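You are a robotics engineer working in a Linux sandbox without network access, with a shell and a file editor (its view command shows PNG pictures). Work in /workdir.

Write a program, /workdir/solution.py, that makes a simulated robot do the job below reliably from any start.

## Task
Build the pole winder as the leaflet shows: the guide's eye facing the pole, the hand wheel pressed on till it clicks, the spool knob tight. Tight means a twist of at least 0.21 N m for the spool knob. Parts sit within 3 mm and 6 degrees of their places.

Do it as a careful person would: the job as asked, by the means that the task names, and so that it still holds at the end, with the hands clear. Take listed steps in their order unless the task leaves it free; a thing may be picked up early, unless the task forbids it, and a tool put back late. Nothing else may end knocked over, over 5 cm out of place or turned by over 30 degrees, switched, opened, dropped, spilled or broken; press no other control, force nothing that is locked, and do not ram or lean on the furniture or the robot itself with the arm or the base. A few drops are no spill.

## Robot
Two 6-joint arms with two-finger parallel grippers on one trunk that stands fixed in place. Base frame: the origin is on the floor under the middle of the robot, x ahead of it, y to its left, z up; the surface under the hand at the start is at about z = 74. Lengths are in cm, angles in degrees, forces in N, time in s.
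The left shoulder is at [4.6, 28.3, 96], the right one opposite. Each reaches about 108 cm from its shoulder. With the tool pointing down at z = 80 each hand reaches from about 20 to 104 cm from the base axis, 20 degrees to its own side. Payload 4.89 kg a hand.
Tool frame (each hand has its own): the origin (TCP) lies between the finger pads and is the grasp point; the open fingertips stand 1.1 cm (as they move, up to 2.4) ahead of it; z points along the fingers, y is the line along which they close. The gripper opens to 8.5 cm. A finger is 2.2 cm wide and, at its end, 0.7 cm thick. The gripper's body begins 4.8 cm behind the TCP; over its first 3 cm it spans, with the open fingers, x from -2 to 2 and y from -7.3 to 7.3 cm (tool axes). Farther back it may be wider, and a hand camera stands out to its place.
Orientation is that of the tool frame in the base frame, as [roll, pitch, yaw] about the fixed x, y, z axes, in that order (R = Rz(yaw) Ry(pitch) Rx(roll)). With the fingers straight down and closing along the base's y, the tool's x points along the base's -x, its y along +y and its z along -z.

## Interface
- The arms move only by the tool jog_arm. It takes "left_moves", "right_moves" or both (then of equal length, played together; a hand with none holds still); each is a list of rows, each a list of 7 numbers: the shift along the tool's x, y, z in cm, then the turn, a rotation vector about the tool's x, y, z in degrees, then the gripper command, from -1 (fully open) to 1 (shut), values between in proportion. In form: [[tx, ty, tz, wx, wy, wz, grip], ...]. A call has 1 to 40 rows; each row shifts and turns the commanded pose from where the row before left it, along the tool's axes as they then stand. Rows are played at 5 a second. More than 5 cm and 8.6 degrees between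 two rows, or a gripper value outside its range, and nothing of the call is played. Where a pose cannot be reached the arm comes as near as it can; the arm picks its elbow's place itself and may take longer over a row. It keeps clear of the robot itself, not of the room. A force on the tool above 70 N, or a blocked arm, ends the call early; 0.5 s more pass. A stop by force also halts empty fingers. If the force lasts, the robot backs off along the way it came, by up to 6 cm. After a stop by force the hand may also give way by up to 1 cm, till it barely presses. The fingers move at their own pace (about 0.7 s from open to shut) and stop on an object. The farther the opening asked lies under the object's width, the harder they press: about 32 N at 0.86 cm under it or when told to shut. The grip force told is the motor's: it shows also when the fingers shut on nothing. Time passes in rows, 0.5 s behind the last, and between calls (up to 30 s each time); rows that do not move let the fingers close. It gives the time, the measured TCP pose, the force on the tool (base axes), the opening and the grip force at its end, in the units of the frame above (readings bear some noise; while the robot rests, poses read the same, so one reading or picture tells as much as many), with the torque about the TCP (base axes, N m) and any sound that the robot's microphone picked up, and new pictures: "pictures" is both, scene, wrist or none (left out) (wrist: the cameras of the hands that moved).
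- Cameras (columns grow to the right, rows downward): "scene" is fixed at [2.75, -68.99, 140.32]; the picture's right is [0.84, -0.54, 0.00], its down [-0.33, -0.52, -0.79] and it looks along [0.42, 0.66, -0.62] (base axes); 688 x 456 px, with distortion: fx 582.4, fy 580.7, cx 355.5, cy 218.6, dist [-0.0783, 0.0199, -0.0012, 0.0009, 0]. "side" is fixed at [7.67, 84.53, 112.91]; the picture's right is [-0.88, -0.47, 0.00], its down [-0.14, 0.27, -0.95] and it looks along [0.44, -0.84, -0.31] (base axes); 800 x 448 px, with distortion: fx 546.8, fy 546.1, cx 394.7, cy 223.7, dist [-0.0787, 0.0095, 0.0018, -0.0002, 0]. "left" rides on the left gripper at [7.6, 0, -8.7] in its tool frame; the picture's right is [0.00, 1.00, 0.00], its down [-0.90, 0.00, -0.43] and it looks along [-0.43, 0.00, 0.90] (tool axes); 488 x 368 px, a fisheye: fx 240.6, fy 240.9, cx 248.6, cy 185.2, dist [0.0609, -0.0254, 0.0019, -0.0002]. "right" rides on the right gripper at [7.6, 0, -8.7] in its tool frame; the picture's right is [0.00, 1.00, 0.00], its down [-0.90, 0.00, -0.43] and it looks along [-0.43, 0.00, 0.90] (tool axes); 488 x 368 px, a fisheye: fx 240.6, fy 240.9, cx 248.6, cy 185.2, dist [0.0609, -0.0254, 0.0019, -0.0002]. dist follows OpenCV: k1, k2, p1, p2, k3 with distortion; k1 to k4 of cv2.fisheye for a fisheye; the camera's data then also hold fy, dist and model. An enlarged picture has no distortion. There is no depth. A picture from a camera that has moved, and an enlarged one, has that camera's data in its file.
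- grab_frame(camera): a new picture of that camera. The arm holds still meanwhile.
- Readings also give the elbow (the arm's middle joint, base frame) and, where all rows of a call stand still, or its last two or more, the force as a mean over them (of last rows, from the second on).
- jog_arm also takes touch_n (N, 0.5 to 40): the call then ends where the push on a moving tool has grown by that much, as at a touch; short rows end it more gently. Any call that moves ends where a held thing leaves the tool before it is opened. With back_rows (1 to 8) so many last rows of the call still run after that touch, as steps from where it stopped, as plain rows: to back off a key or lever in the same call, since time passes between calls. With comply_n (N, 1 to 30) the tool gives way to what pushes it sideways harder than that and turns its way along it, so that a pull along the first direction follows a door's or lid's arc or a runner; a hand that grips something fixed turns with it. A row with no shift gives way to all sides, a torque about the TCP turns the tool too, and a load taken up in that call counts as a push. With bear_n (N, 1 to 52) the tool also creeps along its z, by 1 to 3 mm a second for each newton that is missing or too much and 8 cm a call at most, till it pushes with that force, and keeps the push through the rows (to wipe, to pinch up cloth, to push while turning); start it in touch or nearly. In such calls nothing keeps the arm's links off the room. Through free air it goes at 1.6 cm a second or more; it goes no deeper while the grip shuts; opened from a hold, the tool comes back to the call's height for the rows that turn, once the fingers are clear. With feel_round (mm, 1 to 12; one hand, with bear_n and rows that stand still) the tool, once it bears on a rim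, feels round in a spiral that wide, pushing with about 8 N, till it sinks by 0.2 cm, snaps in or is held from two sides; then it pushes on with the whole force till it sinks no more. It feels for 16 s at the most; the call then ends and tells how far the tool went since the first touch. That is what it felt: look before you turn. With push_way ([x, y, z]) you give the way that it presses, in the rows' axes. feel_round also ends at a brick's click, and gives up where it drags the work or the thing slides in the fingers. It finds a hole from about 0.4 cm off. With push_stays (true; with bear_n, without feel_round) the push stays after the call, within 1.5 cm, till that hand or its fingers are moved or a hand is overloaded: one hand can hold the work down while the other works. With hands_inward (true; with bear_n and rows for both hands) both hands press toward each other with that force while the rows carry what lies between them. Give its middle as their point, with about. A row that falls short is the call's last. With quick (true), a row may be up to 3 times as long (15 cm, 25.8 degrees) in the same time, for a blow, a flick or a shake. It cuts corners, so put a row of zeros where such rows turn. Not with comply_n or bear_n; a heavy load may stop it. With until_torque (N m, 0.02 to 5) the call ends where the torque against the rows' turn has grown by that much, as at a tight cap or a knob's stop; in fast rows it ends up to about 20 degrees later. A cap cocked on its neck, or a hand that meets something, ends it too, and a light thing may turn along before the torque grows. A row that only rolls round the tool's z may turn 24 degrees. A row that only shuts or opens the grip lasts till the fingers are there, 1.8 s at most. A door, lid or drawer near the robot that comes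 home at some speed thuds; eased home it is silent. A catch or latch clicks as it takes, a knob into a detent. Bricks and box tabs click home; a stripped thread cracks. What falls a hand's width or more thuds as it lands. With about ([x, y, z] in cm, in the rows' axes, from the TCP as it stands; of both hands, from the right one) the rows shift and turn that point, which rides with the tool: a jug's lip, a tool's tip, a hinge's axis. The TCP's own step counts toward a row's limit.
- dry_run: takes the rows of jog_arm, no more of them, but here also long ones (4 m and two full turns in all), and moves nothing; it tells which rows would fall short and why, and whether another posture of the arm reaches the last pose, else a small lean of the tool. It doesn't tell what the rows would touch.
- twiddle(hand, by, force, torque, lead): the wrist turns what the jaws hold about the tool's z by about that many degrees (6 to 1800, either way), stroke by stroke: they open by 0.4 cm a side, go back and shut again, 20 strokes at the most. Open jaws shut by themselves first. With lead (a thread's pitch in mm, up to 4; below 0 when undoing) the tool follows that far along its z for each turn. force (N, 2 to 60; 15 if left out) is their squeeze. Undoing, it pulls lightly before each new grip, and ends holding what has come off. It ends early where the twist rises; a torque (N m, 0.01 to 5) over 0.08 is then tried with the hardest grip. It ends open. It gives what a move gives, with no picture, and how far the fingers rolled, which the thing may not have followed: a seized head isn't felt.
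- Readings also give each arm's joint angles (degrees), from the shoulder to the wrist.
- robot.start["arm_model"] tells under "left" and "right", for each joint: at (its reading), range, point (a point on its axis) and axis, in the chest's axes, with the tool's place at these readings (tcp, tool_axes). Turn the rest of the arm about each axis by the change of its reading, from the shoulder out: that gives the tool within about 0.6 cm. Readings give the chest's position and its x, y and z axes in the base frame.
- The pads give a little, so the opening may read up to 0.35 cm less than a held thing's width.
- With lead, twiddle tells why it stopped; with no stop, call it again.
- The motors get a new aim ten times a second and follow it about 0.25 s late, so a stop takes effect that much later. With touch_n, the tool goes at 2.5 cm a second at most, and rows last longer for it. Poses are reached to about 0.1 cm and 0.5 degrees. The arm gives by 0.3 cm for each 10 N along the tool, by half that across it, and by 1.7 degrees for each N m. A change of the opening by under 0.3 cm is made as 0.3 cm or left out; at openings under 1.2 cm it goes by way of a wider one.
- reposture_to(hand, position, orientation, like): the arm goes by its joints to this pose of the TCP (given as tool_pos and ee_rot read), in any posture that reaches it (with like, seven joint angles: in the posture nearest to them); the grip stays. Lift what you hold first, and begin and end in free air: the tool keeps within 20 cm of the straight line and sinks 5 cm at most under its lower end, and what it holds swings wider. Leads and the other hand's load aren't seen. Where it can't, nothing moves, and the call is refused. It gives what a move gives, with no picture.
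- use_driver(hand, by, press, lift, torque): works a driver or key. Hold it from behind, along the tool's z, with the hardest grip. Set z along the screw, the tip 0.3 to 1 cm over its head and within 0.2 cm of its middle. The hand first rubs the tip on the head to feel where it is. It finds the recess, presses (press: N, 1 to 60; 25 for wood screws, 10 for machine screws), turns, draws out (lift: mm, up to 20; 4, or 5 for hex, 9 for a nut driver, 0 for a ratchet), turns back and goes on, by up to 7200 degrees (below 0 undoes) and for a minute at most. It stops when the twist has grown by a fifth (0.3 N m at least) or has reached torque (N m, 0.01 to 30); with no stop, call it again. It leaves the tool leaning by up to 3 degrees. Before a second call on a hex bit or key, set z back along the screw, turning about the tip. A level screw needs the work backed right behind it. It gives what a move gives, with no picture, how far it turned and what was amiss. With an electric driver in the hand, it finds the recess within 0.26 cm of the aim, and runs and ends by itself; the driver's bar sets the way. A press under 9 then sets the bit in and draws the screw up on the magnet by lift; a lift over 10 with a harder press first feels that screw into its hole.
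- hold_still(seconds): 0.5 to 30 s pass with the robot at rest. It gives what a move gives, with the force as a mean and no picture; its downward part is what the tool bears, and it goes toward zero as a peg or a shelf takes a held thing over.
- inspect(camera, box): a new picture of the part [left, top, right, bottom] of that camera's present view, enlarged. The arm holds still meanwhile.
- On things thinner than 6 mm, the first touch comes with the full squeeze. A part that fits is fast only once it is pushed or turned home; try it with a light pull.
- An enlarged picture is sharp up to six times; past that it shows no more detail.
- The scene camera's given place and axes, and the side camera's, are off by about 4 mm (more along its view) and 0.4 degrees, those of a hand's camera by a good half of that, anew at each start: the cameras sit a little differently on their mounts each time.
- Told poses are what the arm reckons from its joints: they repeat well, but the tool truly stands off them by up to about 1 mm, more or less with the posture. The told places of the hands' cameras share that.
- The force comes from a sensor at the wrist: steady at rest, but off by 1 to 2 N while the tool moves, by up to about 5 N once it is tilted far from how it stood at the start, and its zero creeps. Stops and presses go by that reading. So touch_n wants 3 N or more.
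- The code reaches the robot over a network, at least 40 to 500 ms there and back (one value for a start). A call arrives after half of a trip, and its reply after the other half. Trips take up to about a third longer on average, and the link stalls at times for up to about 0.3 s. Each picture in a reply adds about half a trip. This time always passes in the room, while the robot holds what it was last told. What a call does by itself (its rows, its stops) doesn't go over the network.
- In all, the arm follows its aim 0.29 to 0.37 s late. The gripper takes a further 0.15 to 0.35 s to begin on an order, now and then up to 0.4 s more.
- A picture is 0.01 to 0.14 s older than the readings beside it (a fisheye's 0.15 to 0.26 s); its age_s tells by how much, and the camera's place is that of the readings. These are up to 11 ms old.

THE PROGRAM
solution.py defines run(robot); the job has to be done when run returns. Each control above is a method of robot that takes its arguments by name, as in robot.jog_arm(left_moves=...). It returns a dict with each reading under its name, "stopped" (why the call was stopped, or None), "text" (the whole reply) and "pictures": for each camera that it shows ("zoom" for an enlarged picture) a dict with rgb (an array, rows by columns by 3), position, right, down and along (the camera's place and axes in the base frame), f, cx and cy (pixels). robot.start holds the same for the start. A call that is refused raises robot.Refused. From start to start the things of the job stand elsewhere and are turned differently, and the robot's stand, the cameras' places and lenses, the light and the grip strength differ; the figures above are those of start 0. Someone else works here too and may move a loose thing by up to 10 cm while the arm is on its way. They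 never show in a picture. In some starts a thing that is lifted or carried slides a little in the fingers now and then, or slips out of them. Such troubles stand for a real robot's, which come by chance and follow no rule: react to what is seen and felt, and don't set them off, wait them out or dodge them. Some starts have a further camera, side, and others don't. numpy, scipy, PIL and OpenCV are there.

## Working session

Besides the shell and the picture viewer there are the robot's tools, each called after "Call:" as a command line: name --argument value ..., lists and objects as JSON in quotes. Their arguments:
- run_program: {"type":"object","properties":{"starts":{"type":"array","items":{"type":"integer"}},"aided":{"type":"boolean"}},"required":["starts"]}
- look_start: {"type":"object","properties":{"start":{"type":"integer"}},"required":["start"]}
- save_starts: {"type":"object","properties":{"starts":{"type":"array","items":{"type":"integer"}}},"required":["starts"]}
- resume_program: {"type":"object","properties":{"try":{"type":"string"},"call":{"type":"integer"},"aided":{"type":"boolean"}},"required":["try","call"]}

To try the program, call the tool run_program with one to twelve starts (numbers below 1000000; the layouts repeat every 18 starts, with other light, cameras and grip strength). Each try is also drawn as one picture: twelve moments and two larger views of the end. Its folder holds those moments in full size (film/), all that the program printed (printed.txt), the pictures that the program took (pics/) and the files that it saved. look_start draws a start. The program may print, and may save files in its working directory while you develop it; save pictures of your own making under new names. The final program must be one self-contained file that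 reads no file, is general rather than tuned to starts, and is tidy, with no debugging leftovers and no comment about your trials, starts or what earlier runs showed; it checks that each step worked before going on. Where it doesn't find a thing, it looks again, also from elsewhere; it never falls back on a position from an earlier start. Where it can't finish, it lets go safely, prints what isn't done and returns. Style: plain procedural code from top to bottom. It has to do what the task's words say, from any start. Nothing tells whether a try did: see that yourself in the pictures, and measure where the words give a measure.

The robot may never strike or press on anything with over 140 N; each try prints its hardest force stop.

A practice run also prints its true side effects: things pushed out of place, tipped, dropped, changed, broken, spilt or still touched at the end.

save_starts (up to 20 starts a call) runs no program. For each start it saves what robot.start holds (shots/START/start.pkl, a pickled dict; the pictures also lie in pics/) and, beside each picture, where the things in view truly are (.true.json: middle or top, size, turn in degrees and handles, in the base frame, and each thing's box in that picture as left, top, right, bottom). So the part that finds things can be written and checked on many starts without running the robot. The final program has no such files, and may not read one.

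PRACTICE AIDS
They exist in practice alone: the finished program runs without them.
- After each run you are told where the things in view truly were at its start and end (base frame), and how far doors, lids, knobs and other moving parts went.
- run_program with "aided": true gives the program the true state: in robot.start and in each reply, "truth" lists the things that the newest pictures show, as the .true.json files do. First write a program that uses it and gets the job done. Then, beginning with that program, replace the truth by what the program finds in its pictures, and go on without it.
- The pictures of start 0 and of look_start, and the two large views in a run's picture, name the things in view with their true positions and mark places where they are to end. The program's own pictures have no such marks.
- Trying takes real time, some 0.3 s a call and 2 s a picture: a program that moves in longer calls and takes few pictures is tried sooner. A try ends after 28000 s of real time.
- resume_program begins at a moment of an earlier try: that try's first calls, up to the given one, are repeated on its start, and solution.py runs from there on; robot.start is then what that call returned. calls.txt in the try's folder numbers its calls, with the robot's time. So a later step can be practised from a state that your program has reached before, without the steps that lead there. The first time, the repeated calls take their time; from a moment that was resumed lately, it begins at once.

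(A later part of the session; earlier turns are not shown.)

```bash
cd /workdir; cat src/a_head.py src/b_shapes.py src/c_fit.py
```

```text
"""Builds the pole winder of the leaflet with two arms and their hand cameras.

Every part is known by its shape. Its pose (a 4x4 matrix in the base frame, cm) is found by fitting
the edges of that shape to pictures: where it lies, how it sits in the fingers and where it ended up.
"""
from itertools import islice, product

import cv2
import numpy as np
from scipy.spatial.transform import Rotation

HANDS = ("left", "right")
X, Y, Z = np.eye(3)


# ---------------------------------------------------------------- poses

def pose(xyz=(0, 0, 0), turn=(0, 0, 0)):
    """The pose with this origin and this rotation vector (degrees)."""
    T = np.eye(4)
    T[:3, :3] = cv2.Rodrigues(np.radians(np.asarray(turn, float)))[0]
    T[:3, 3] = xyz
    return T


def inverse(T):
    back = np.eye(4)
    back[:3, :3] = T[:3, :3].T
    back[:3, 3] = -T[:3, 3] @ T[:3, :3]
    return back


def apply(T, points):
    return np.asarray(points, float) @ T[:3, :3].T + T[:3, 3]


def shifted(T, by):
    """The pose moved along the base axes."""
    return pose(by) @ T


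def turn_of(T):
    return Rotation.from_matrix(T[:3, :3]).as_rotvec(degrees=True)


def unit(v):
    return np.asarray(v, float) / max(np.linalg.norm(v), 1e-9)


def angle(a, b):
    return np.degrees(np.arccos(np.clip(unit(a) @ unit(b), -1, 1)))


def gap(A, B):
    """Distance and angle between two poses."""
    return np.linalg.norm(A[:3, 3] - B[:3, 3]), np.linalg.norm(turn_of(inverse(A) @ B))


# ---------------------------------------------------------------- the shapes of the parts
# A solid is a row: middle (3), half sizes (3), 1 for a rod along z or 0 for a box, colour.
# An edge point is a row: place (3), direction (3). A part's origin is the middle of its foot.

WALNUT, BEECH, WHITE, RED, STEEL, BLACK, GREEN, BLUE, BRASS, SLATE = range(10)

# For each colour, the ranges of log(red / green), log(blue / green) and log(brightness).
COLOURS = np.array([
    [(0.15, 0.45), (-0.38, -0.08), (3.4, 5.05)], [(0.12, 0.42), (-0.60, -0.18), (3.8, 5.6)],
    [(-0.03, 0.16), (-0.22, 0.02), (4.50, 5.7)], [(0.50, 1.50), (-0.30, 0.15), (3.0, 5.6)],
    [(-0.07, 0.17), (-0.20, 0.07), (3.50, 5.7)], [(-0.07, 0.15), (-0.14, 0.10), (2.3, 4.7)],
    [(-0.90, -0.3), (-0.70, -0.20), (3.0, 5.4)], [(-0.70, -0.05), (0.22, 1.00), (3.0, 5.4)],
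    [(0.10, 0.60), (-1.80, -0.52), (3.00, 5.6)], [(-0.10, 0.10), (-0.12, 0.10), (4.1, 5.3)]])


def box(colour, x, y, z):
    """A box; each side is a range, or a half size about zero."""
    spans = [(-side, side) if np.isscalar(side) else side for side in (x, y, z)]
    return [*np.mean(spans, axis=1), *np.ptp(spans, axis=1) / 2, 0, colour]


def rod(colour, radius, z, x=0, y=0):
    return [x, y, np.mean(z), radius, radius, np.ptp(z) / 2, 1, colour]


def line(a, b):
    a, b = np.array(a, float), np.array(b, float)
    length = np.linalg.norm(b - a)
    count = int(min(length / 0.27, 4 * length ** 0.5 + 2)) + 1
    share = (np.arange(count)[:, None] + 0.5) / count
    return np.hstack([a + share * (b - a), np.tile(unit(b - a), (count, 1))])


def ring(radius, z, x=0, y=0):
    a = np.linspace(0, 2 * np.pi, 4 * int(2.5 + 4 * radius), endpoint=False)
    return np.column_stack([x + radius * np.cos(a), y + radius * np.sin(a), z + 0 * a, -np.sin(a), np.cos(a), 0 * a])


def frame(x, y, z, half_x, half_y, corner=0.0):
    """A level rectangle, with its rounded corners left out."""
    along_x = [line((x - half_x + corner, y + s * half_y, z), (x + half_x - corner, y + s * half_y, z)) for s in SIDES]
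    along_y = [line((x + s * half_x, y - half_y + corner, z), (x + s * half_x, y + half_y - corner, z)) for s in SIDES]
    return np.vstack(along_x + along_y)


def distance(points, solids):
    """How far each point is from the nearest solid; below zero inside one."""
    off = points[:, None] - solids[:, :3]
    out = np.abs(off) - solids[:, 3:6]
    is_rod = solids[:, 6] > 0
    out[:, is_rod, 0] = np.linalg.norm(off[:, is_rod, :2], axis=2) - solids[is_rod, 3]
    out[:, is_rod, 1] = -1e3
    return (np.linalg.norm(np.maximum(out, 0), axis=2) + np.minimum(out.max(2), 0)).min(1)


def creases(solids):
    """The edge points of the solids taken as one body."""
    edges = []
    for *middle, hx, hy, hz, is_rod, _ in solids:
        if is_rod:
            rims = np.vstack([ring(hx, middle[2] + s * hz, *middle[:2]) for s in SIDES])
            edges.append(np.hstack([rims, np.cross(rims[:, 3:], Z)]))
            continue
        for k in range(3):
            u, v, w = np.roll(np.diag([hx, hy, hz]), k, axis=0)
            four = np.vstack([line(middle + i * v + j * w - u, middle + i * v + j * w + u) for i, j in CORNERS])
            edges.append(np.hstack([four, np.tile(unit(v), (len(four), 1))]))
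    edges = np.vstack(edges)
    first, second = edges[:, 6:], np.cross(edges[:, 3:6], edges[:, 6:])
    filled = sum(distance(edges[:, :3] + 0.03 * (i * first + j * second), solids) < 0 for i, j in CORNERS)
    edges = edges[filled % 2 == 1, :6]
    return edges[np.unique(np.round(edges[:, :3] / 0.2 + 0.13), axis=0, return_index=True)[1]]


def skin(solids):
    """Points spread over the solids' faces, each with its colour."""
    spots = []
    for *middle, hx, hy, hz, is_rod, colour in solids:
        half = np.array([hx, hy, hz])
        if is_rod:
            local = [ring(hx, z)[::3, :3] for z in np.linspace(-hz, hz, int(hz) + 3)[1:-1]]
            local += [ring(0.65 * hx, s * hz)[::3, :3] for s in SIDES]
        else:
            ticks = [np.linspace(-h, h, int(2 * h ** 0.5) + 3)[1:-1] for h in half]
            local = [np.stack(np.meshgrid(*ticks[:k], [s * half[k]], *ticks[k + 1:]), -1).reshape(-1, 3)
                     for k in range(3) for s in SIDES]
        points = np.vstack(local) + middle
        spots.append(np.column_stack([points, np.full(len(points), colour)]))
    spots = np.vstack(spots)
    return spots[distance(spots[:, :3], solids) > -0.01]


def shape_of(solids, marks=(), edges=None, wire=None, spin=180, usual=((0, 0, 0),), fallen=()):
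    """marks: further edges; wire: the middle line and radius of a bent wire; spin: the turn about z that leaves
    the shape as it was (0: any); usual, fallen: the turns in which it may rest."""
    solids = np.array(solids, float)
    low, high = (solids[:, :3] - solids[:, 3:6]).min(0), (solids[:, :3] + solids[:, 3:6]).max(0)
    return dict(solids=solids, edges=np.vstack([creases(solids) if edges is None else edges, *marks]),
                wire=wire, skin=skin(solids), middle=(low + high) / 2, size=high - low, spin=spin,
                usual=usual, fallen=fallen)


SIDES = (-1, 1)
CORNERS = [(i, j) for i in SIDES for j in SIDES]
FLAT, LEANING, ON_BACK, ON_SIDE, OVER = (0, 0, 0), (30, 0, 0), (0, 90, 0), (90, 0, 0), (180, 0, 0)

BOARD_THICK, LEAFLET_LEAN = 0.9, 63

# In the base's frame the pole runs along x, with the hand wheel toward +x.
BASE_TOP, SOCKET_FLOOR, POST_TOP = 2.5, 0.78, 9.9
POLE_LINE, UPRIGHT_AT = 3.6, 11.5
GUIDE_AT, POST_AT = (5.5, -4.6), (-5.5, -4.6)
NOTCH, PRONG_TOP, SHAFT_SEAT, COLLAR, SHAFT_END = 7.55, 9.83, 1.5, 13.6, 15.0

SHAPES = {
    "base": shape_of(
        [box(WALNUT, 14.5, 8, (0, BASE_TOP)), rod(STEEL, 0.39, (BASE_TOP, POST_TOP - 0.1), *POST_AT),
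         *[box(WALNUT, 3.95, (POLE_LINE + s * 2.92, POLE_LINE + s * 3.46), (BASE_TOP, 3.18)) for s in SIDES],
         *[box(WALNUT, (s * 8.62, s * 9.14), (POLE_LINE - 2, POLE_LINE + 2), (BASE_TOP, 3.18)) for s in SIDES]],
        [*[frame(s * UPRIGHT_AT, POLE_LINE, BASE_TOP, 1.29, 2.99) for s in SIDES],
         frame(*GUIDE_AT, BASE_TOP, 0.97, 0.97), ring(0.3, POST_TOP, *POST_AT)], spin=360),
    "upright": shape_of(
        [box(BEECH, 1.1, 2.8, (0, NOTCH)), *[box(BEECH, 1.1, (s * 1.27, s * 2.8), (NOTCH, PRONG_TOP)) for s in SIDES],
         *[rod(STEEL, 0.3, (PRONG_TOP, 10.67), 0, s * 2.05) for s in SIDES]],
        [ring(0.2, 10.77, 0, s * 2.05) for s in SIDES], fallen=(ON_BACK, ON_SIDE)),
    "pan": shape_of(
        [box(STEEL, 8.5, 2.8, (0, 0.1)), *[box(STEEL, 8.5, (s * 2.7, s * 2.8), (0, 2)) for s in SIDES],
         *[box(STEEL, (s * 8.4, s * 8.5), 2.8, (0, 2)) for s in SIDES]],
        edges=np.vstack([frame(0, 0, 2, 8.5, 2.8, 0.6), frame(0, 0, 0, 8.5, 2.8, 0.6)])),
    "bearing": shape_of(
        [box(WHITE, 1.47, 1.2, (0, 0.95)), *[box(WHITE, 1.16, (s * 0.54, s * 1.2), (0.95, 1.93)) for s in SIDES],
         *[box(WHITE, 1.16, (s * 0.75, s * 1.2), (1.93, 2.18)) for s in SIDES],
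         *[box(WHITE, (i * 1.16, i * 1.47), (j * 0.76, j * 1.69), (0, 2.18)) for i, j in CORNERS]],
        fallen=(ON_BACK, ON_SIDE, OVER)),
    "pole": shape_of(
        [rod(WHITE, 2.5, (-8.58, 8.58)), rod(STEEL, 2.38, (-9.76, 9.76)), rod(STEEL, 0.48, (9.76, SHAFT_END)),
         rod(STEEL, 0.48, (-13.48, -9.76)), rod(STEEL, 0.89, (13.22, COLLAR))], spin=0, usual=(ON_BACK,)),
    "collar": shape_of([rod(STEEL, 0.89, (13.22, COLLAR)), rod(STEEL, 0.48, (COLLAR, SHAFT_END))]),
    "keeper": shape_of(
        [box(RED, 1.1, 2.8, (0, 1.4))], [ring(0.46, z, 0, s * 2.05) for s in SIDES for z in (0, 1.4)],
        fallen=(ON_BACK, ON_SIDE)),
    "wheel": shape_of(
        [rod(BLACK, 2.78, (1.66, 2.7)), rod(BLACK, 1.22, (0, 1.66))], [ring(2.61, 2.88)],
        spin=0, fallen=(ON_BACK, OVER, (45, 0, 0), (160, 0, 0))),
    "pad": shape_of(
        [rod(GREEN, 2, (0, 0.97))], [ring(0.5, z) for z in (0, 0.97)], spin=0, usual=(FLAT, LEANING), fallen=(ON_BACK,)),
    "spool": shape_of(
        [rod(BEECH, 2.2, (0, 0.45)), rod(BLUE, 1.97, (0.45, 5.03)), rod(BEECH, 2.2, (5.03, 5.47))],
        [ring(0.57, z) for z in (0, 5.47)], spin=0, fallen=(ON_BACK,)),
    "knob": shape_of(
        [rod(BRASS, 1.57, (0.6, 1.7)), rod(BRASS, 0.9, (0, 0.6))], [ring(0.53, z) for z in (0, 1.7)],
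        spin=0, usual=(FLAT, LEANING), fallen=(ON_BACK, OVER, (150, 0, 0))),
    "guide": shape_of(
        [box(BEECH, 0.8, 0.8, (0, 6.95))],
        wire=(ring(0.7, 0)[:, [0, 2, 1, 3, 5, 4]] + [0, 0, 7.83, 0, 0, 0], 0.2), fallen=(ON_BACK, ON_SIDE)),
    "board": shape_of([box(SLATE, 43, 15, (-BOARD_THICK, 0))], edges=frame(0, 0, 0, 42.95, 14.95)),
    "leaflet": shape_of([box(WHITE, 21, 14.85, (-0.3, 0))], edges=frame(0, 0, 0, 21, 14.85)),
    "rest": shape_of(
        [box(BEECH, 7.5, 3.2, (0, 0.4)),
         *[box(BEECH, (i * 5.7, i * 6.8), (j * 1.5, j * 2.8), (0.4, 1.7)) for i, j in CORNERS]]),
}


# ---------------------------------------------------------------- fitting shapes to pictures

WIDE = (0.8, 0.6, 0.45, 0.3, 0.2, 0.15, 0.1)    # how far (cm) the rounds of a fit look for edges
COARSE = (0.4, 0.3, 0.25, 0.2, 0.15, 0.1)
FINE = (0.15, 0.1, 0.08, 0.06, 0.05, 0.05)
FAINT, CONVINCING, CLEAR, SURE = 0.2, 0.35, 0.5, 0.65       # grades of the quality of a match


def project(pic, points, camera=None):
    """Pixels of base-frame points in an enlarged picture; points behind the camera land far off it."""
    v = apply(inverse(pic["T"] if camera is None else camera), points).reshape(-1, 3)
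    return v[:, :2] / np.maximum(v[:, 2:], 1e-3) * pic["f"] + [pic["cx"], pic["cy"]]


def rays(pic, pixels):
    return np.column_stack([(pixels - [pic["cx"], pic["cy"]]) / pic["f"], np.ones(len(pixels))]) @ pic["T"][:3, :3].T


def in_picture(pic, pixels, margin=3):
    rows, columns = pic["rgb"].shape[:2]
    return np.all((pixels > margin) & (pixels < [columns - 1 - margin, rows - 1 - margin]), axis=-1)


def sample(image, pixels):
    """The image's values at these pixels, which may have any shape."""
    flat = pixels.reshape(-1, 2).astype(np.float32)
    flat = np.vstack([flat, np.zeros((512 - len(flat) % 512, 2), np.float32)]).reshape(-1, 512, 2)
    values = cv2.remap(image, flat, None, cv2.INTER_LINEAR, borderMode=cv2.BORDER_REPLICATE)
    values = values.reshape(-1, *image.shape[2:])[:pixels.size // 2]
    return values.reshape(*pixels.shape[:-1], *image.shape[2:])


def slopes(pic):
    """Slopes of the three colours along the columns and the rows, in units of the picture's grain."""
    if "slopes" not in pic:
        level = cv2.GaussianBlur(np.log(pic["rgb"].astype(np.float32) + 30), (0, 0), 0.9)
        both = [cv2.Sobel(level, cv2.CV_32F, 1, 0) / 8, cv2.Sobel(level, cv2.CV_32F, 0, 1) / 8]
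        grain = max(float(np.median(np.linalg.norm(both[0], axis=2))), 0.004)
        pic["slopes"] = [slope / grain for slope in both]
    return pic["slopes"]


def hidden(points, eye, solids):
    """Which of the points the solids hide from the eye (all in one frame)."""
    start = points[:, None] - solids[:, :3]
    way = (eye - points)[:, None] + 1e-9
    half = solids[:, 3:6] - 0.015
    low, high = (-half - start) / way, (half - start) / way
    enter, leave = np.minimum(low, high).max(2), np.maximum(low, high).min(2)
    a = (way[..., :2] ** 2).sum(2)
    b = (start[..., :2] * way[..., :2]).sum(2)
    spread = b * b - a * ((start[..., :2] ** 2).sum(2) - half[:, 0] ** 2)
    root = np.sqrt(np.maximum(spread, 0))
    is_rod = solids[:, 6] > 0
    enter = np.where(is_rod, np.maximum(enter, (-b - root) / a), enter)
    leave = np.where(is_rod, np.minimum(leave, (-b + root) / a), leave)
    return ((leave > np.maximum(enter, 0)) & (enter < 1)).any(1)


def unblocked(pic, points, others):
    """Which base-frame points are in the picture and not behind one of the others (solids, pose) or a finger."""
    free = in_picture(pic, project(pic, points))
    for solids, T in [*others, *pic.get("fingers", [])]:
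        if free.any():
            back = inverse(T)
            free[free] = ~hidden(apply(back, points[free]), apply(back, pic["T"][:3, 3]), solids)
    return free


def outline(shape, eye):
    """The shape's edge points, and the flanks of its rods and wires, that an eye at this place (own frame) sees."""
    edges = [shape["edges"]]
    for x, y, z, radius, _, half, is_rod, _ in shape["solids"]:
        away = np.hypot(eye[0] - x, eye[1] - y)
        if is_rod and away > 1.5 * radius and half > 0.25:
            for side in SIDES:
                a = np.arctan2(eye[1] - y, eye[0] - x) + side * np.arccos(radius / away)
                foot = np.array([x + radius * np.cos(a), y + radius * np.sin(a), z])
                edges.append(line(foot - half * Z, foot + half * Z))
    if shape["wire"]:
        middle, radius = shape["wire"]
        aside = np.cross(middle[:, 3:], middle[:, :3] - eye)
        aside *= radius / np.linalg.norm(aside, axis=1, keepdims=True)
        edges += [middle + side * np.hstack([aside, 0 * aside]) for side in SIDES]
    edges = np.vstack(edges)
    edges = edges[~hidden(edges[:, :3], eye, shape["solids"])]
    sight = edges[:, :3] - eye
    return edges[np.abs((sight * edges[:, 3:]).sum(1)) < 0.96 * np.linalg.norm(sight, axis=1)]


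def seen_edges(shape, T, pic, others=()):
    """The shape's edge points (own frame) that this picture should show, and their directions."""
    edges = outline(shape, apply(inverse(T), pic["T"][:3, 3]))
    edges = edges[unblocked(pic, apply(T, edges[:, :3]), others)]
    return edges[:, :3], edges[:, 3:]


def edge_pixels(pic, points, directions, T):
    """Where edge points fall in the picture, and the unit vectors along the edges there."""
    at = project(pic, apply(T, points))
    along = project(pic, apply(T, points + 0.01 * directions)) - at
    return at, along / np.maximum(np.linalg.norm(along, axis=1, keepdims=True), 1e-9)


def match_edges(shape, T, pic, reach, others=()):
    """For each visible edge point, the picture's nearest clear edge within about reach (cm) of it."""
    if not in_picture(pic, project(pic, apply(T, shape["edges"][:, :3]))).any():
        return None
    points, directions = seen_edges(shape, T, pic, others)
    if len(points) < 5:
        return None
    at, along = edge_pixels(pic, points, directions, T)
    across = along[:, ::-1] * [-1, 1]
    scale = pic["f"] / np.linalg.norm(apply(T, points).mean(0) - pic["T"][:3, 3])
    width = max(reach * scale, 1.3)
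    steps = np.arange(-np.ceil(2 * width) - 1, np.ceil(2 * width) + 2)
    run = np.array([-1, 0, 1]) * np.clip(0.06 * scale, 0.7, 3)
    grid = at[:, None, None] + steps[:, None, None] * across[:, None, None] + run[:, None] * along[:, None, None]
    gx, gy = (sample(slope, grid).mean(2) for slope in slopes(pic))
    strength, askew = (np.linalg.norm(gx * v[:, :1, None] + gy * v[:, 1:, None], axis=2) for v in (across, along))
    before, here, after = strength[:, :-2], strength[:, 1:-1], strength[:, 2:]
    clear = np.where((here >= before) & (here > after), np.maximum(here - 1.2 - 2 * askew[:, 1:-1], 0), 0)
    offset = steps[1:-1] + 0.5 * (after - before) / np.maximum(2 * here - before - after, 1e-6)
    merit = clear / (clear + 4) * np.exp(-0.5 * np.minimum((offset / width) ** 2, 50))
    best = np.arange(len(points)), merit.argmax(1)
    offset = np.where(clear[best] > 0, offset[best], 0)
    return dict(pic=pic, points=points, across=across, goal=at + offset[:, None] * across, scale=scale, width=width,
                weight=clear[best] / (clear[best] + 3) / (1 + (1.5 * offset / width) ** 2),
                hit=np.minimum(clear[best] / 1.5, 1) * np.exp(-0.5 * (offset / width) ** 2))


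def misfit(match, T, camera=None):
    """The weighted distances between the shape's edge points and their matches."""
    pixels = project(match["pic"], apply(T, match["points"]), camera)
    miss = ((pixels - match["goal"]) * match["across"]).sum(1) / match["width"]
    return 2 * np.sqrt(match["weight"]) * miss


def least_squares(residual, x, rounds=3):
    """Gauss-Newton steps with slopes by differences."""
    for _ in range(rounds):
        r = residual(x)
        J = np.column_stack([(residual(x + 1e-3 * e) - r) / 1e-3 for e in np.eye(len(x))])
        x = x - np.linalg.solve(J.T @ J + 1e-6 * np.eye(len(x)), J.T @ r)
    return x


def matches_in(pics, shape, T, reach, others=()):
    return [match for match in (match_edges(shape, T, pic, reach, others) for pic in pics) if match]


def fit(shape, T, pics, spread, reaches, others=(), pivot=None):
    """The pose near T that fits the pictures best.

    spread: how far it may well be off along (cm) and about (degrees) the axes of pivot, which by default are the
    base axes at the shape's middle. reaches: how far each round looks for edges.
    """
    pivot = pose(apply(T, shape["middle"])) if pivot is None else pivot
    local = inverse(pivot) @ T
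    spread = np.asarray(spread, float)
    change = np.zeros(6)

    def moved(x):
        return pivot @ pose(x[:3] * spread[:3], x[3:] * spread[3:]) @ local

    for reach in reaches:
        matches = matches_in(pics, shape, moved(change), reach, others)
        change = least_squares(lambda x: np.concatenate([x] + [misfit(m, moved(x)) for m in matches]), change, 1)
    return moved(change)


def colour_share(shape, T, pics, others=()):
    """How well the pictures show the shape's colours where its faces should be (0 to 1)."""
    shares = [[]]
    for pic in pics:
        spots = shape["skin"][in_picture(pic, project(pic, apply(T, shape["skin"][:, :3])))]
        spots = spots[~hidden(spots[:, :3], apply(inverse(T), pic["T"][:3, 3]), shape["solids"])]
        spots = spots[unblocked(pic, apply(T, spots[:, :3]), others)]
        if len(spots):
            if "soft" not in pic:
                pic["soft"] = np.log(cv2.GaussianBlur(pic["rgb"].astype(np.float32), (0, 0), 1.0) + 10)
            red, green, blue = sample(pic["soft"], project(pic, apply(T, spots[:, :3]))).T
            seen = np.column_stack([red - green, blue - green, (red + green + blue) / 3])
            low, high = COLOURS[spots[:, 3].astype(int)].transpose(2, 0, 1)
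            shares.append(np.exp(-(((seen - np.clip(seen, low, high)) / [0.06, 0.06, 0.2]) ** 2).sum(1)))
    shares = np.concatenate(shares)
    return shares.mean() if len(shares) else 0.0


def quality(shape, T, pics, others=(), reach=0.08):
    """How well the pictures bear out this pose, by edges and colours (0 to 1)."""
    hits = np.concatenate([[]] + [m["hit"] for m in matches_in(pics, shape, T, reach, others)])
    return hits.sum() / (len(hits) + 6) * min(1.0, 0.15 + 1.1 * colour_share(shape, T, pics, others))


def likeliest(shape, poses, pics, others, count):
    """So many of the poses: those that, roughly, match the pictures best."""
    return sorted(poses, key=lambda T: -quality(shape, T, pics, others, 0.25))[:count]


def best_fit(shape, starts, pics, spread, others, pivot=None):
    """The best of the fits from these starts, and its quality; the first start is preferred among equals."""
    fits = [fit(shape, T, pics, spread, COARSE + FINE, others, pivot) for T in starts]
    matches = [quality(shape, T, pics, others) for T in fits]
    k = np.argmax(matches + 0.03 * np.eye(len(fits))[0])
    return fits[k], matches[k]


# ---------------------------------------------------------------- searching pictures for a shape

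BINS = 12


def edge_rays(pic):
    """Rays through the picture's edge pixels, rays a little way along each edge, and the edges' strengths."""
    if "edges" not in pic:
        gx, gy = slopes(pic)
        strongest = (gx ** 2 + gy ** 2).argmax(2)[..., None]
        gx, gy = (np.take_along_axis(g, strongest, 2)[..., 0] for g in (gx, gy))
        thin = cv2.Canny(*((50 * g).clip(-3e4, 3e4).astype(np.int16) for g in (gx, gy)), 80, 160, L2gradient=True)
        rows, columns = np.nonzero(thin)
        along = np.column_stack([-gy[rows, columns], gx[rows, columns]])
        strength = np.linalg.norm(along, axis=1)
        pic["edges"] = np.column_stack([columns, rows]), along / strength[:, None], strength / (strength + 2)
    pixels, along, strength = pic["edges"]
    return rays(pic, pixels), rays(pic, pixels + along), strength


def edge_map(pics, height, corner, cells, cell):
    """The pictures' edges as they would lie on a level plane: a grid for each direction of edge."""
    grids = np.zeros((BINS, *cells), np.uint8)
    for pic in pics:
        first, second, strength = edge_rays(pic)
        eye = pic["T"][:3, 3]
        a, b = (eye[:2] + ray[:, :2] * (height - eye[2]) / np.minimum(ray[:, 2:], -1e-3) for ray in (first, second))
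        at = np.round((a - corner) / cell).astype(int)
        way = np.round(np.arctan2(*(b - a).T[::-1]) * BINS / np.pi).astype(int) % BINS
        inside = np.all((at >= 0) & (at < cells), axis=1)
        np.maximum.at(grids, (way[inside], *at[inside].T), (200 * strength[inside]).astype(np.uint8))
    grids = np.maximum(grids, np.maximum(np.roll(grids, 1, 0), np.roll(grids, -1, 0)) // 4 * 3)
    return np.array([np.maximum(grid, cv2.dilate(grid, np.ones((3, 3), np.uint8)) // 4 * 3) for grid in grids])


def resting(shape, turn, floor):
    """The shape turned so, with its middle over the origin and its lowest point on the floor."""
    T = pose(turn=turn)
    middle = apply(T, shape["middle"])
    return shifted(T, (-middle[0], -middle[1], floor - apply(T, shape["edges"][:, :3])[:, 2].min()))


def scan(shape, lying, pics, middle, radius):
    """Likely poses within radius of middle, the best first, among all turns and shifts of lying on its level."""
    edges = outline(shape, apply(inverse(lying), (0, 0, 1e3)))
    edges = edges[::1 + len(edges) // 130]
    points, ways = apply(lying, edges[:, :3]), edges[:, 3:] @ lying[:3, :3].T
    extent = np.linalg.norm(points[:, :2], axis=1).max()
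    cell = max(extent / 45, 0.12, np.max(radius) / 250)
    margin = int(extent / cell) + 2
    size = (2 * np.ones(2) * radius / cell).astype(int) + 1
    corner = np.asarray(middle[:2]) - radius
    levels = np.round(points[:, 2] / (3 * cell)) * 3 * cell
    maps = {z: edge_map(pics, z, corner - margin * cell, size + 2 * margin, cell) for z in set(levels)}
    span = shape["spin"] if abs(lying[2, 2]) > 0.99 else 360
    yaws = np.linspace(0, span, int(span / min(12, 110 * cell / extent)) + 1, endpoint=False)
    best, best_yaw, clutter = np.zeros(size, np.uint16), np.zeros(size), np.zeros(size, np.float32)
    for yaw in yaws:
        turn = pose(turn=yaw * Z)
        at = np.round(apply(turn, points)[:, :2] / cell).astype(int) + margin
        bins = np.round(np.arctan2(*apply(turn, ways).T[1::-1]) * BINS / np.pi).astype(int) % BINS
        total = np.zeros(size, np.uint16)
        for z, way, (i, j) in zip(levels, bins, at):
            total += maps[z][way, i:i + size[0], j:j + size[1]]
        best_yaw[total > best] = yaw
        best = np.maximum(best, total)
        clutter += total
    merit = best - 0.5 * cv2.blur(clutter / len(yaws), (int(3 / cell),) * 2)
    apart = 2 * int(max(0.5, extent / 8) / cell) + 1
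    peaks = np.argwhere((best == cv2.dilate(best, np.ones((apart, apart), np.uint8))) & (best > 40 * len(points)))
    for peak in peaks[np.argsort(-merit[tuple(peaks.T)])]:
        yield pose((*(corner + peak * cell), 0), best_yaw[tuple(peak)] * Z) @ lying
```

```bash
cd /workdir; cat src/d_arm.py src/e_move.py src/f_world.py
```

```text
# ---------------------------------------------------------------- the arms' geometry

SHOULDER = np.array([6.0, 42.0, 96.0])
UPPER_ARM, FOREARM, WRIST_ASIDE, WRIST_LINK, TOOL_LENGTH = 42.5, 39.2, 13.35, 10.0, 24.2
JOINT_LOW = np.array([-100, -85, 8, -60, 22, -168])
JOINT_HIGH = np.array([110, 105, 158, 265, 158, 168])
WIDE_OPEN = 8.5
CAMERA = pose((7.6, 0, -8.7), -25.5 * Y) @ pose(turn=90 * Z)    # in the tool frame


def side_of(hand):
    return 1 if hand == "left" else -1


def joints_for(hand, tools):
    """Joint angles for a stack of tool poses, elbow up; nan where the arm is too short."""
    side = side_of(hand)
    way = tools[:, :3, 2]
    wrist = tools[:, :3, 3] - TOOL_LENGTH * way - SHOULDER * [1, side, 1]
    with np.errstate(invalid="ignore", divide="ignore"):
        heading = np.arctan2(wrist[:, 1], wrist[:, 0]) + side * np.arcsin(WRIST_ASIDE / np.hypot(*wrist[:, :2].T))
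        ahead = np.column_stack([np.cos(heading), np.sin(heading), 0 * heading])
        aside = np.cross(Z, ahead)
        link = np.cross(way, aside)
        link /= np.linalg.norm(link, axis=1, keepdims=True)
        out, up = ((wrist - WRIST_LINK * link) * ahead).sum(1), (wrist - WRIST_LINK * link)[:, 2]
        elbow = np.arccos((out ** 2 + up ** 2 - UPPER_ARM ** 2 - FOREARM ** 2) / (2 * UPPER_ARM * FOREARM))
        lift = np.arctan2(out, up) - np.arctan2(FOREARM * np.sin(elbow), UPPER_ARM + FOREARM * np.cos(elbow))
        pitch = np.arctan2(link[:, 2], (link * ahead).sum(1))
        swing = np.arccos(np.clip(-side * (way * aside).sum(1), -1, 1))
        roll = np.arctan2(-side * (tools[:, :3, 1] * link).sum(1), -(tools[:, :3, 0] * link).sum(1))
    return np.degrees(np.column_stack([-side * heading, lift, elbow, lift + elbow + pitch, swing, roll]))


def arm_at(hand, joints):
    """For a stack of joint angles: the tool poses, and balls (x, y, z, radius) that cover the arm's links."""
    side = side_of(hand)
    heading, lift, elbow, bend, swing, roll = np.radians(joints).T[:, :, None]
    ahead = np.cos(heading) * X - side * np.sin(heading) * Y
    inward = -side * np.cross(Z, ahead)
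    shoulder = SHOULDER * [1, side, 1] + 0 * ahead
    knee = shoulder + UPPER_ARM * (np.sin(lift) * ahead + np.cos(lift) * Z)
    cuff = knee + FOREARM * (np.sin(lift + elbow) * ahead + np.cos(lift + elbow) * Z)
    link = np.cos(bend - lift - elbow) * ahead + np.sin(bend - lift - elbow) * Z
    wrist = cuff + WRIST_ASIDE * inward + WRIST_LINK * link
    way = np.cos(swing) * inward + side * np.sin(swing) * np.cross(link, inward)
    x = -np.cos(roll) * link + side * np.sin(roll) * np.cross(way, link)
    tools = np.tile(np.eye(4), (len(joints), 1, 1))
    tools[:, :3] = np.stack([x, np.cross(way, x), way, wrist + TOOL_LENGTH * way], axis=2)
    links = [(shoulder + 13.8 * inward, knee + 13.8 * inward, 6.5, 6), (knee, cuff, 5.5, 7),
             (cuff + 7 * inward, cuff + WRIST_ASIDE * inward, 5.5, 2), (wrist - 2 * way, wrist + 8 * way, 5, 3)]
    balls = [np.column_stack([a + share * (b - a), np.full(len(a), radius)])
             for a, b, radius, count in links for share in np.linspace(0, 1, count)]
    return tools, np.stack(balls, axis=1)


def joint_room(joints):
    """Degrees to the nearest end of a joint's range; below zero out of reach."""
    return np.nan_to_num(np.minimum(joints - JOINT_LOW, JOINT_HIGH - joints).min(1), nan=-99)


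def fingertip(width):
    """How far the fingertips stand ahead of the tool's origin at this opening."""
    return np.sqrt(5.75 ** 2 - (width / 2 - 0.565) ** 2) - 3.3


def hand_solids(width):
    """The gripper, its plug box and the back of its camera (tool frame), for what they hide."""
    tip, inner = fingertip(width), width / 2
    fingers = [solid for s in SIDES for solid in (
        box(BLACK, 1.15, (s * (inner + 0.02), s * (inner + 0.8)), (tip - 3.8, tip + 0.05)),
        box(BLACK, 1.0, (s * (inner + 0.5), s * (inner + 1.7)), (tip - 3.8, tip - 1.6)),
        box(BLACK, 2.0, (s * (inner + 0.1), s * (inner + 3.3)), (-9, tip - 3.8)))]
    return np.array([*fingers, box(BLACK, 3, 4, (-14, -6)), rod(BLACK, 4, (-30, -9.8)),
                     box(BLACK, (-5.6, -3), 1.8, (-12.5, -7.8)), box(BLACK, (3, 10), 1.5, (-12, -9.8))])


def hand_balls(width):
    """Balls (x, y, z, radius; tool frame) that cover the gripper and its camera."""
    tip, inner = fingertip(width), width / 2
    balls = [(0, 0, -10, 4), (0, 0, -13.5, 4.3), (8.3, 0, -10.2, 2.6), (5.5, 0, -12, 2), (0, 0, -7, 2.1)]
    for s in SIDES:
        balls += [(x, s * (inner + 0.37), tip - back, 0.37) for x in (-0.78, 0, 0.78) for back in (0.32, 1.1, 2.2, 3.3)]
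        balls += [(-4.3, s * 0.7, z, 1.4) for z in (-9.2, -11.2)]
        for x in (-0.7, 0.7):
            balls += [(x, s * (inner + 1), tip - 2.8, 0.7), (x, s * (inner + 1.9), tip - 5, 1.3),
                      (x, s * (inner / 2 + 3.6), -7.5, 1.6), (x, s * (inner / 2 + 1.6), -5.8, 1.3)]
    return np.array(balls, float)


# ---------------------------------------------------------------- talking to the robot

link = {}       # "robot": the robot itself
reading = {}    # its newest readings
order = {}      # hand -> the gripper command in force
tare = {}       # hand -> the force that it read before it touched anything
sounds = []     # what the microphone has picked up


def call(control, **arguments):
    reply = getattr(link["robot"], control)(**arguments)
    reading.update(reply)
    sounds.extend(reply.get("heard", "").replace(",", " ").split())
    return reply


def tool(hand):
    T = pose(reading[hand + "_tool_pos"])
    T[:3, :3] = Rotation.from_euler("xyz", reading[hand + "_ee_rot"], degrees=True).as_matrix()
    return T


def opening(hand):
    return reading[hand + "_width"]


def between(A, B, share):
    """The pose this share of the way from A to B."""
    T = A @ pose(turn=share * turn_of(inverse(A) @ B))
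    T[:3, 3] = A[:3, 3] + share * (B[:3, 3] - A[:3, 3])
    return T


def rows_through(hand, poses, step):
    """Rows that lead the tool from the first pose along the others at about step (cm a row), easing in and out."""
    legs = [gap(a, b) for a, b in zip(poses, poses[1:])]
    marks = np.cumsum([0] + [max(far / step, turn / min(8, 4 * step), 1e-6) for far, turn in legs])
    count = int(np.ceil(marks[-1]))
    paces = np.array([0.3, 0.7] + [1.0] * (count - 2) + [0.7, 0.3] if count > 2 and step > 1 else [1.0] * count)
    rows, last = [], poses[0]
    for mark in np.cumsum(paces) / paces.sum() * marks[-1]:
        k = min(np.searchsorted(marks, mark), len(poses) - 1)
        here = between(poses[k - 1], poses[k], (mark - marks[k - 1]) / (marks[k] - marks[k - 1]))
        change = inverse(last) @ here
        rows.append([float(v) for v in (*change[:3, 3], *turn_of(change), order[hand])])
        last = here
    return rows


def still(hand, count):
    return [[0.0] * 6 + [order[hand]]] * count


def play(hand, rows, **options):
    """Plays the rows; False if they were stopped."""
    return not any(call("jog_arm", **{hand + "_moves": rows[first:first + 40]}, **options)["stopped"]
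                   for first in range(0, len(rows), 40))


def move(hand, poses, step=2.0, **options):
    """Leads the tool along the poses and lets it come to rest; False if it was stopped or fell short."""
    rows = rows_through(hand, [tool(hand), *poses], step) + still(hand, 3)
    return play(hand, rows, **options) and gap(tool(hand), poses[-1])[0] < 0.6


def order_opening(hand, width):
    order[hand] = float(np.clip(1 - 2 * width / WIDE_OPEN, -1, 1))


def set_opening(hand, width):
    order_opening(hand, width)
    play(hand, still(hand, 4))


# ---------------------------------------------------------------- what is known of the table

PARTS = ("upright 1", "upright 2", "pan", "bearing 1", "bearing 2", "pole", "keeper 1", "keeper 2",
         "wheel", "pad", "spool", "knob", "guide")      # in the order of the leaflet

things = {}     # name -> pose, of everything that has been found and is not in a hand
fitted = []     # the names of the parts that are home
fastened = []   # the names of the parts that have clicked or come tight
held = {}       # hand -> the "name" of what it holds, its "width" and its "seat", which is its pose in the tool frame
last_seen = {}  # name -> where a part was when it got out of sight
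mount = {}      # hand -> how its camera truly stands off the told place
level = {"board": 74 + BOARD_THICK}

STANDING = (1, 1, 0.01, 0.05, 0.05, 10)
ROLLING = (1, 1, 0.2, 0.3, 0.3, 10)
ANY_WAY = (1, 1, 0.5, 10, 10, 10)
LEANING_ON = (1, 1, 1, 20, 20, 20)
RESTING = (1, 1, 0.01, 3, 3, 10)

# Changes of pose that leave much of a thing's outline as it was.
LOOKALIKES = {"base": [pose(y * Y, yaw * Z) for y in (0, 2 * POLE_LINE) for yaw in (0, 180)],
              "pole": [pose(turn=FLAT), pose(turn=OVER)]}


def kind_of(name):
    return name.split()[0]


def shape_named(name):
    return SHAPES[kind_of(name)]


def middle_of(name):
    return apply(things[name], shape_named(name)["middle"])


def others_than(*names):
    return [(shape_named(name)["solids"], T) for name, T in things.items() if name not in (*names, "board")]


def overlaps(shape, T, others):
    """Whether the shape at this pose would be inside one of the others."""
    inner = apply(T, 0.8 * shape["skin"][:, :3] + 0.2 * shape["middle"])
    return any((distance(apply(inverse(P), inner), solids) < 0.05).mean() > 0.15 for solids, P in others)


def is_over(name, T, point, margin=0.0):
    """Whether a point is over the base or the board, which lies at T."""
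    return np.all(np.abs((point - T[:3, 3]) @ T[:3, :2]) < SHAPES[name]["size"][:2] / 2 + margin)


def around(point, radius):
    """Points of a level ring about the point."""
    return point + radius * ring(0.2, 0)[:, :3] / 0.2


def floor_at(point):
    if is_over("base", things["base"], point):
        return level["board"] + BASE_TOP
    return level["board"] - (0 if is_over("board", things["board"], point) else BOARD_THICK)


def coverage(shape, T, pics):
    """The share of the shape that lies in the free view of the pictures."""
    return np.any([unblocked(pic, apply(T, shape["edges"][:, :3]), ()) for pic in pics], axis=0).mean()


def lyings(kind, fallen):
    """The poses, but for shifts and turns on the level, in which a kind of thing may lie, with their spreads."""
    shape, board, table = SHAPES[kind], level["board"], level["board"] - BOARD_THICK
    if kind == "pole":
        return [(resting(shape, ON_BACK, board + up), ROLLING) for up in ((0.45, -0.2) if fallen else (0.45,))]
    if kind == "leaflet":
        return [(resting(shape, LEAFLET_LEAN * X, table), (1, 1, 0.1, 1, 1, 5))]
    if fallen:
        floors = (board, table, board + BASE_TOP)
        return [(resting(shape, turn, floor), ANY_WAY) for turn in shape["usual"] + shape["fallen"] for floor in floors]
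    return [(resting(shape, turn, board), STANDING) if turn == FLAT else (resting(shape, turn, table), ANY_WAY)
            for turn in shape["usual"]]


def afloat(name, T):
    """By how much a part at this pose would float over the table, the board and the base; below zero if sunk."""
    points = apply(T, shape_named(name)["edges"][:, :3])
    clear = [distance(apply(inverse(things[under]), points), SHAPES[under]["solids"]) for under in ("board", "base")]
    return np.min([*clear, points[:, 2] - level["board"] + BOARD_THICK])


def settled(name, T, pics):
    """The pose fitted anew at the height at which the part would rest, if it is not far off that."""
    for _ in range(2):
        if name != "pole" and 0.08 < abs(afloat(name, T)) < 0.6:
            T = fit(shape_named(name), shifted(T, -afloat(name, T) * Z), pics, RESTING, COARSE, others_than(name))
    return T


def may_lie(name, T, fallen):
    """Whether a thing may be found so. As laid out, all is on the board, and askew only on the board's edge;
    a fallen part rests on something before the leaflet."""
    if "board" not in things:
        return name == "base" or is_over("board", T, middle_of("base"), -4)
    if name == "leaflet":
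        return angle(T[:3, 1] * [1, 1, 0], things["board"][:3, 1]) < 30
    board, points = things["board"], apply(T, shape_named(name)["edges"][::5, :3])
    middle = points.mean(0)
    if fallen:
        rests = name == "pole" or abs(points[:, 2].min() - floor_at(middle)) < 1.2
        x, y, _ = apply(inverse(board), middle)
        return rests and y < (21 if abs(x) < 32 else 35)
    is_level = np.abs(T[2, :3]).max() > 0.99
    return is_over("board", board, middle, 3) and (is_level or not is_over("board", board, middle, -2.5))


def belief(name, T, pics):
    """How well the pictures and the way it would rest bear out that a thing is at this pose."""
    shape = shape_named(name)
    match = quality(shape, T, pics, others_than(name)) * min(1.25 * coverage(shape, T, pics), 1)
    if name not in PARTS or name == "pole":
        return match
    is_unlikely = name not in last_seen and T[2, 2] < 0.5
    return match - 0.1 * is_unlikely - 0.4 * np.clip(abs(afloat(name, T)) - 0.2, 0, 0.3)


def rough_poses(name, lying, pics, middle, radius, fallen):
    """Shifts and turns of lying at which the pictures show something of the thing's outline and colour."""
    shape, others = shape_named(name), others_than(name)
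    rough = islice((T for T in scan(shape, lying, pics, middle, radius) if may_lie(name, T, fallen)), 100 if fallen else 300)
    return (T for T in rough if colour_share(shape, T, pics) > 0.3 and not overlaps(shape, T, others))


def leanings(kind, floors):
    """The poses, but for shifts and turns on the level, in which a fallen part may lean on something."""
    shape = SHAPES[kind]
    return [resting(shape, turn_of(pose(turn=tilt * X) @ pose(turn=swing * Z)), floor)
            for tilt, floor in product(np.arange(0, 181, 22.5), floors)
            for swing in np.linspace(0, shape["spin"], int(shape["spin"] * np.sin(np.radians(tilt)) / 22) + 1, False)]


def candidates(name, pics, middle, radius, fallen=False, guesses=()):
    """(belief, pose) of the places within radius of middle where the pictures may show this thing, the best first."""
    shape, others = shape_named(name), others_than(name)
    fits = [fit(shape, T, pics, ANY_WAY, COARSE, others) for T in guesses if fallen and name != "pole"]
    for lying, spread in lyings(kind_of(name), fallen) if pics else ():
        rough = islice(rough_poses(name, lying, pics, middle, radius, fallen), 50)
        fits += [fit(shape, T @ alike, pics, spread, COARSE, others)
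                 for T in likeliest(shape, rough, pics, others, 3 if fallen else 5)
                 for alike in LOOKALIKES.get(name, [np.eye(4)])]
    found = [(belief(name, T, pics), T) for T in fits]
    if pics and fallen and radius < 25 and name != "pole" and all(match < SURE for match, _ in found):
        floors = {level["board"], min(floor_at(point) for point in around(middle, radius))}
        rough = [T for lying in leanings(kind_of(name), floors)
                 for T in islice(rough_poses(name, lying, pics, middle, radius, fallen), 5)]
        fits = [fit(shape, T, pics, LEANING_ON, WIDE, others) for T in likeliest(shape, rough, pics, others, 40)]
        found += [(belief(name, T, pics), T) for T in fits]
    return sorted(found, key=lambda candidate: -candidate[0])


def note(name, T):
    """Notes a thing's pose; what is fitted to the base goes along with it."""
    if name == "base" and name in things:
        for part in fitted:
            things[part] = T @ inverse(things[name]) @ things[part]
    things[name] = T


def calibrate(pics):
    """Fits the cameras' mounts and the base's pose to pictures of the base from several sides."""
    shape, first = SHAPES["base"], things["base"]
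    spread = np.array([0.3, 0.3, 0.4, 0.3, 0.3, 0.3] * 2 + [1, 1, 0.15, 3])
    change = np.zeros(16)

    def unpack(x):
        x = x * spread
        return {hand: pose(*x[6 * k:6 * k + 6].reshape(2, 3)) for k, hand in enumerate(HANDS)}, \
            first @ pose(x[12:15], x[15] * Z)

    def residual(x):
        mounts, T = unpack(x)
        return np.concatenate([x] + [0.2 * misfit(m, T, m["pic"]["told"] @ mounts[m["pic"]["hand"]]) for m in matches])

    for reach in (0.6, 0.5, 0.4, 0.3, 0.3, 0.2, 0.2, 0.15, 0.1, 0.1, 0.1, 0.08, 0.08):
        matches = matches_in(pics, shape, things["base"], reach)
        change = least_squares(residual, change, 1)
        mounts, things["base"] = unpack(change)
        mount.update(mounts)
        for pic in pics:
            pic["T"] = pic["told"] @ mount[pic["hand"]]
    level["board"] = things["base"][2, 3]
    return quality(shape, things["base"], pics)
```

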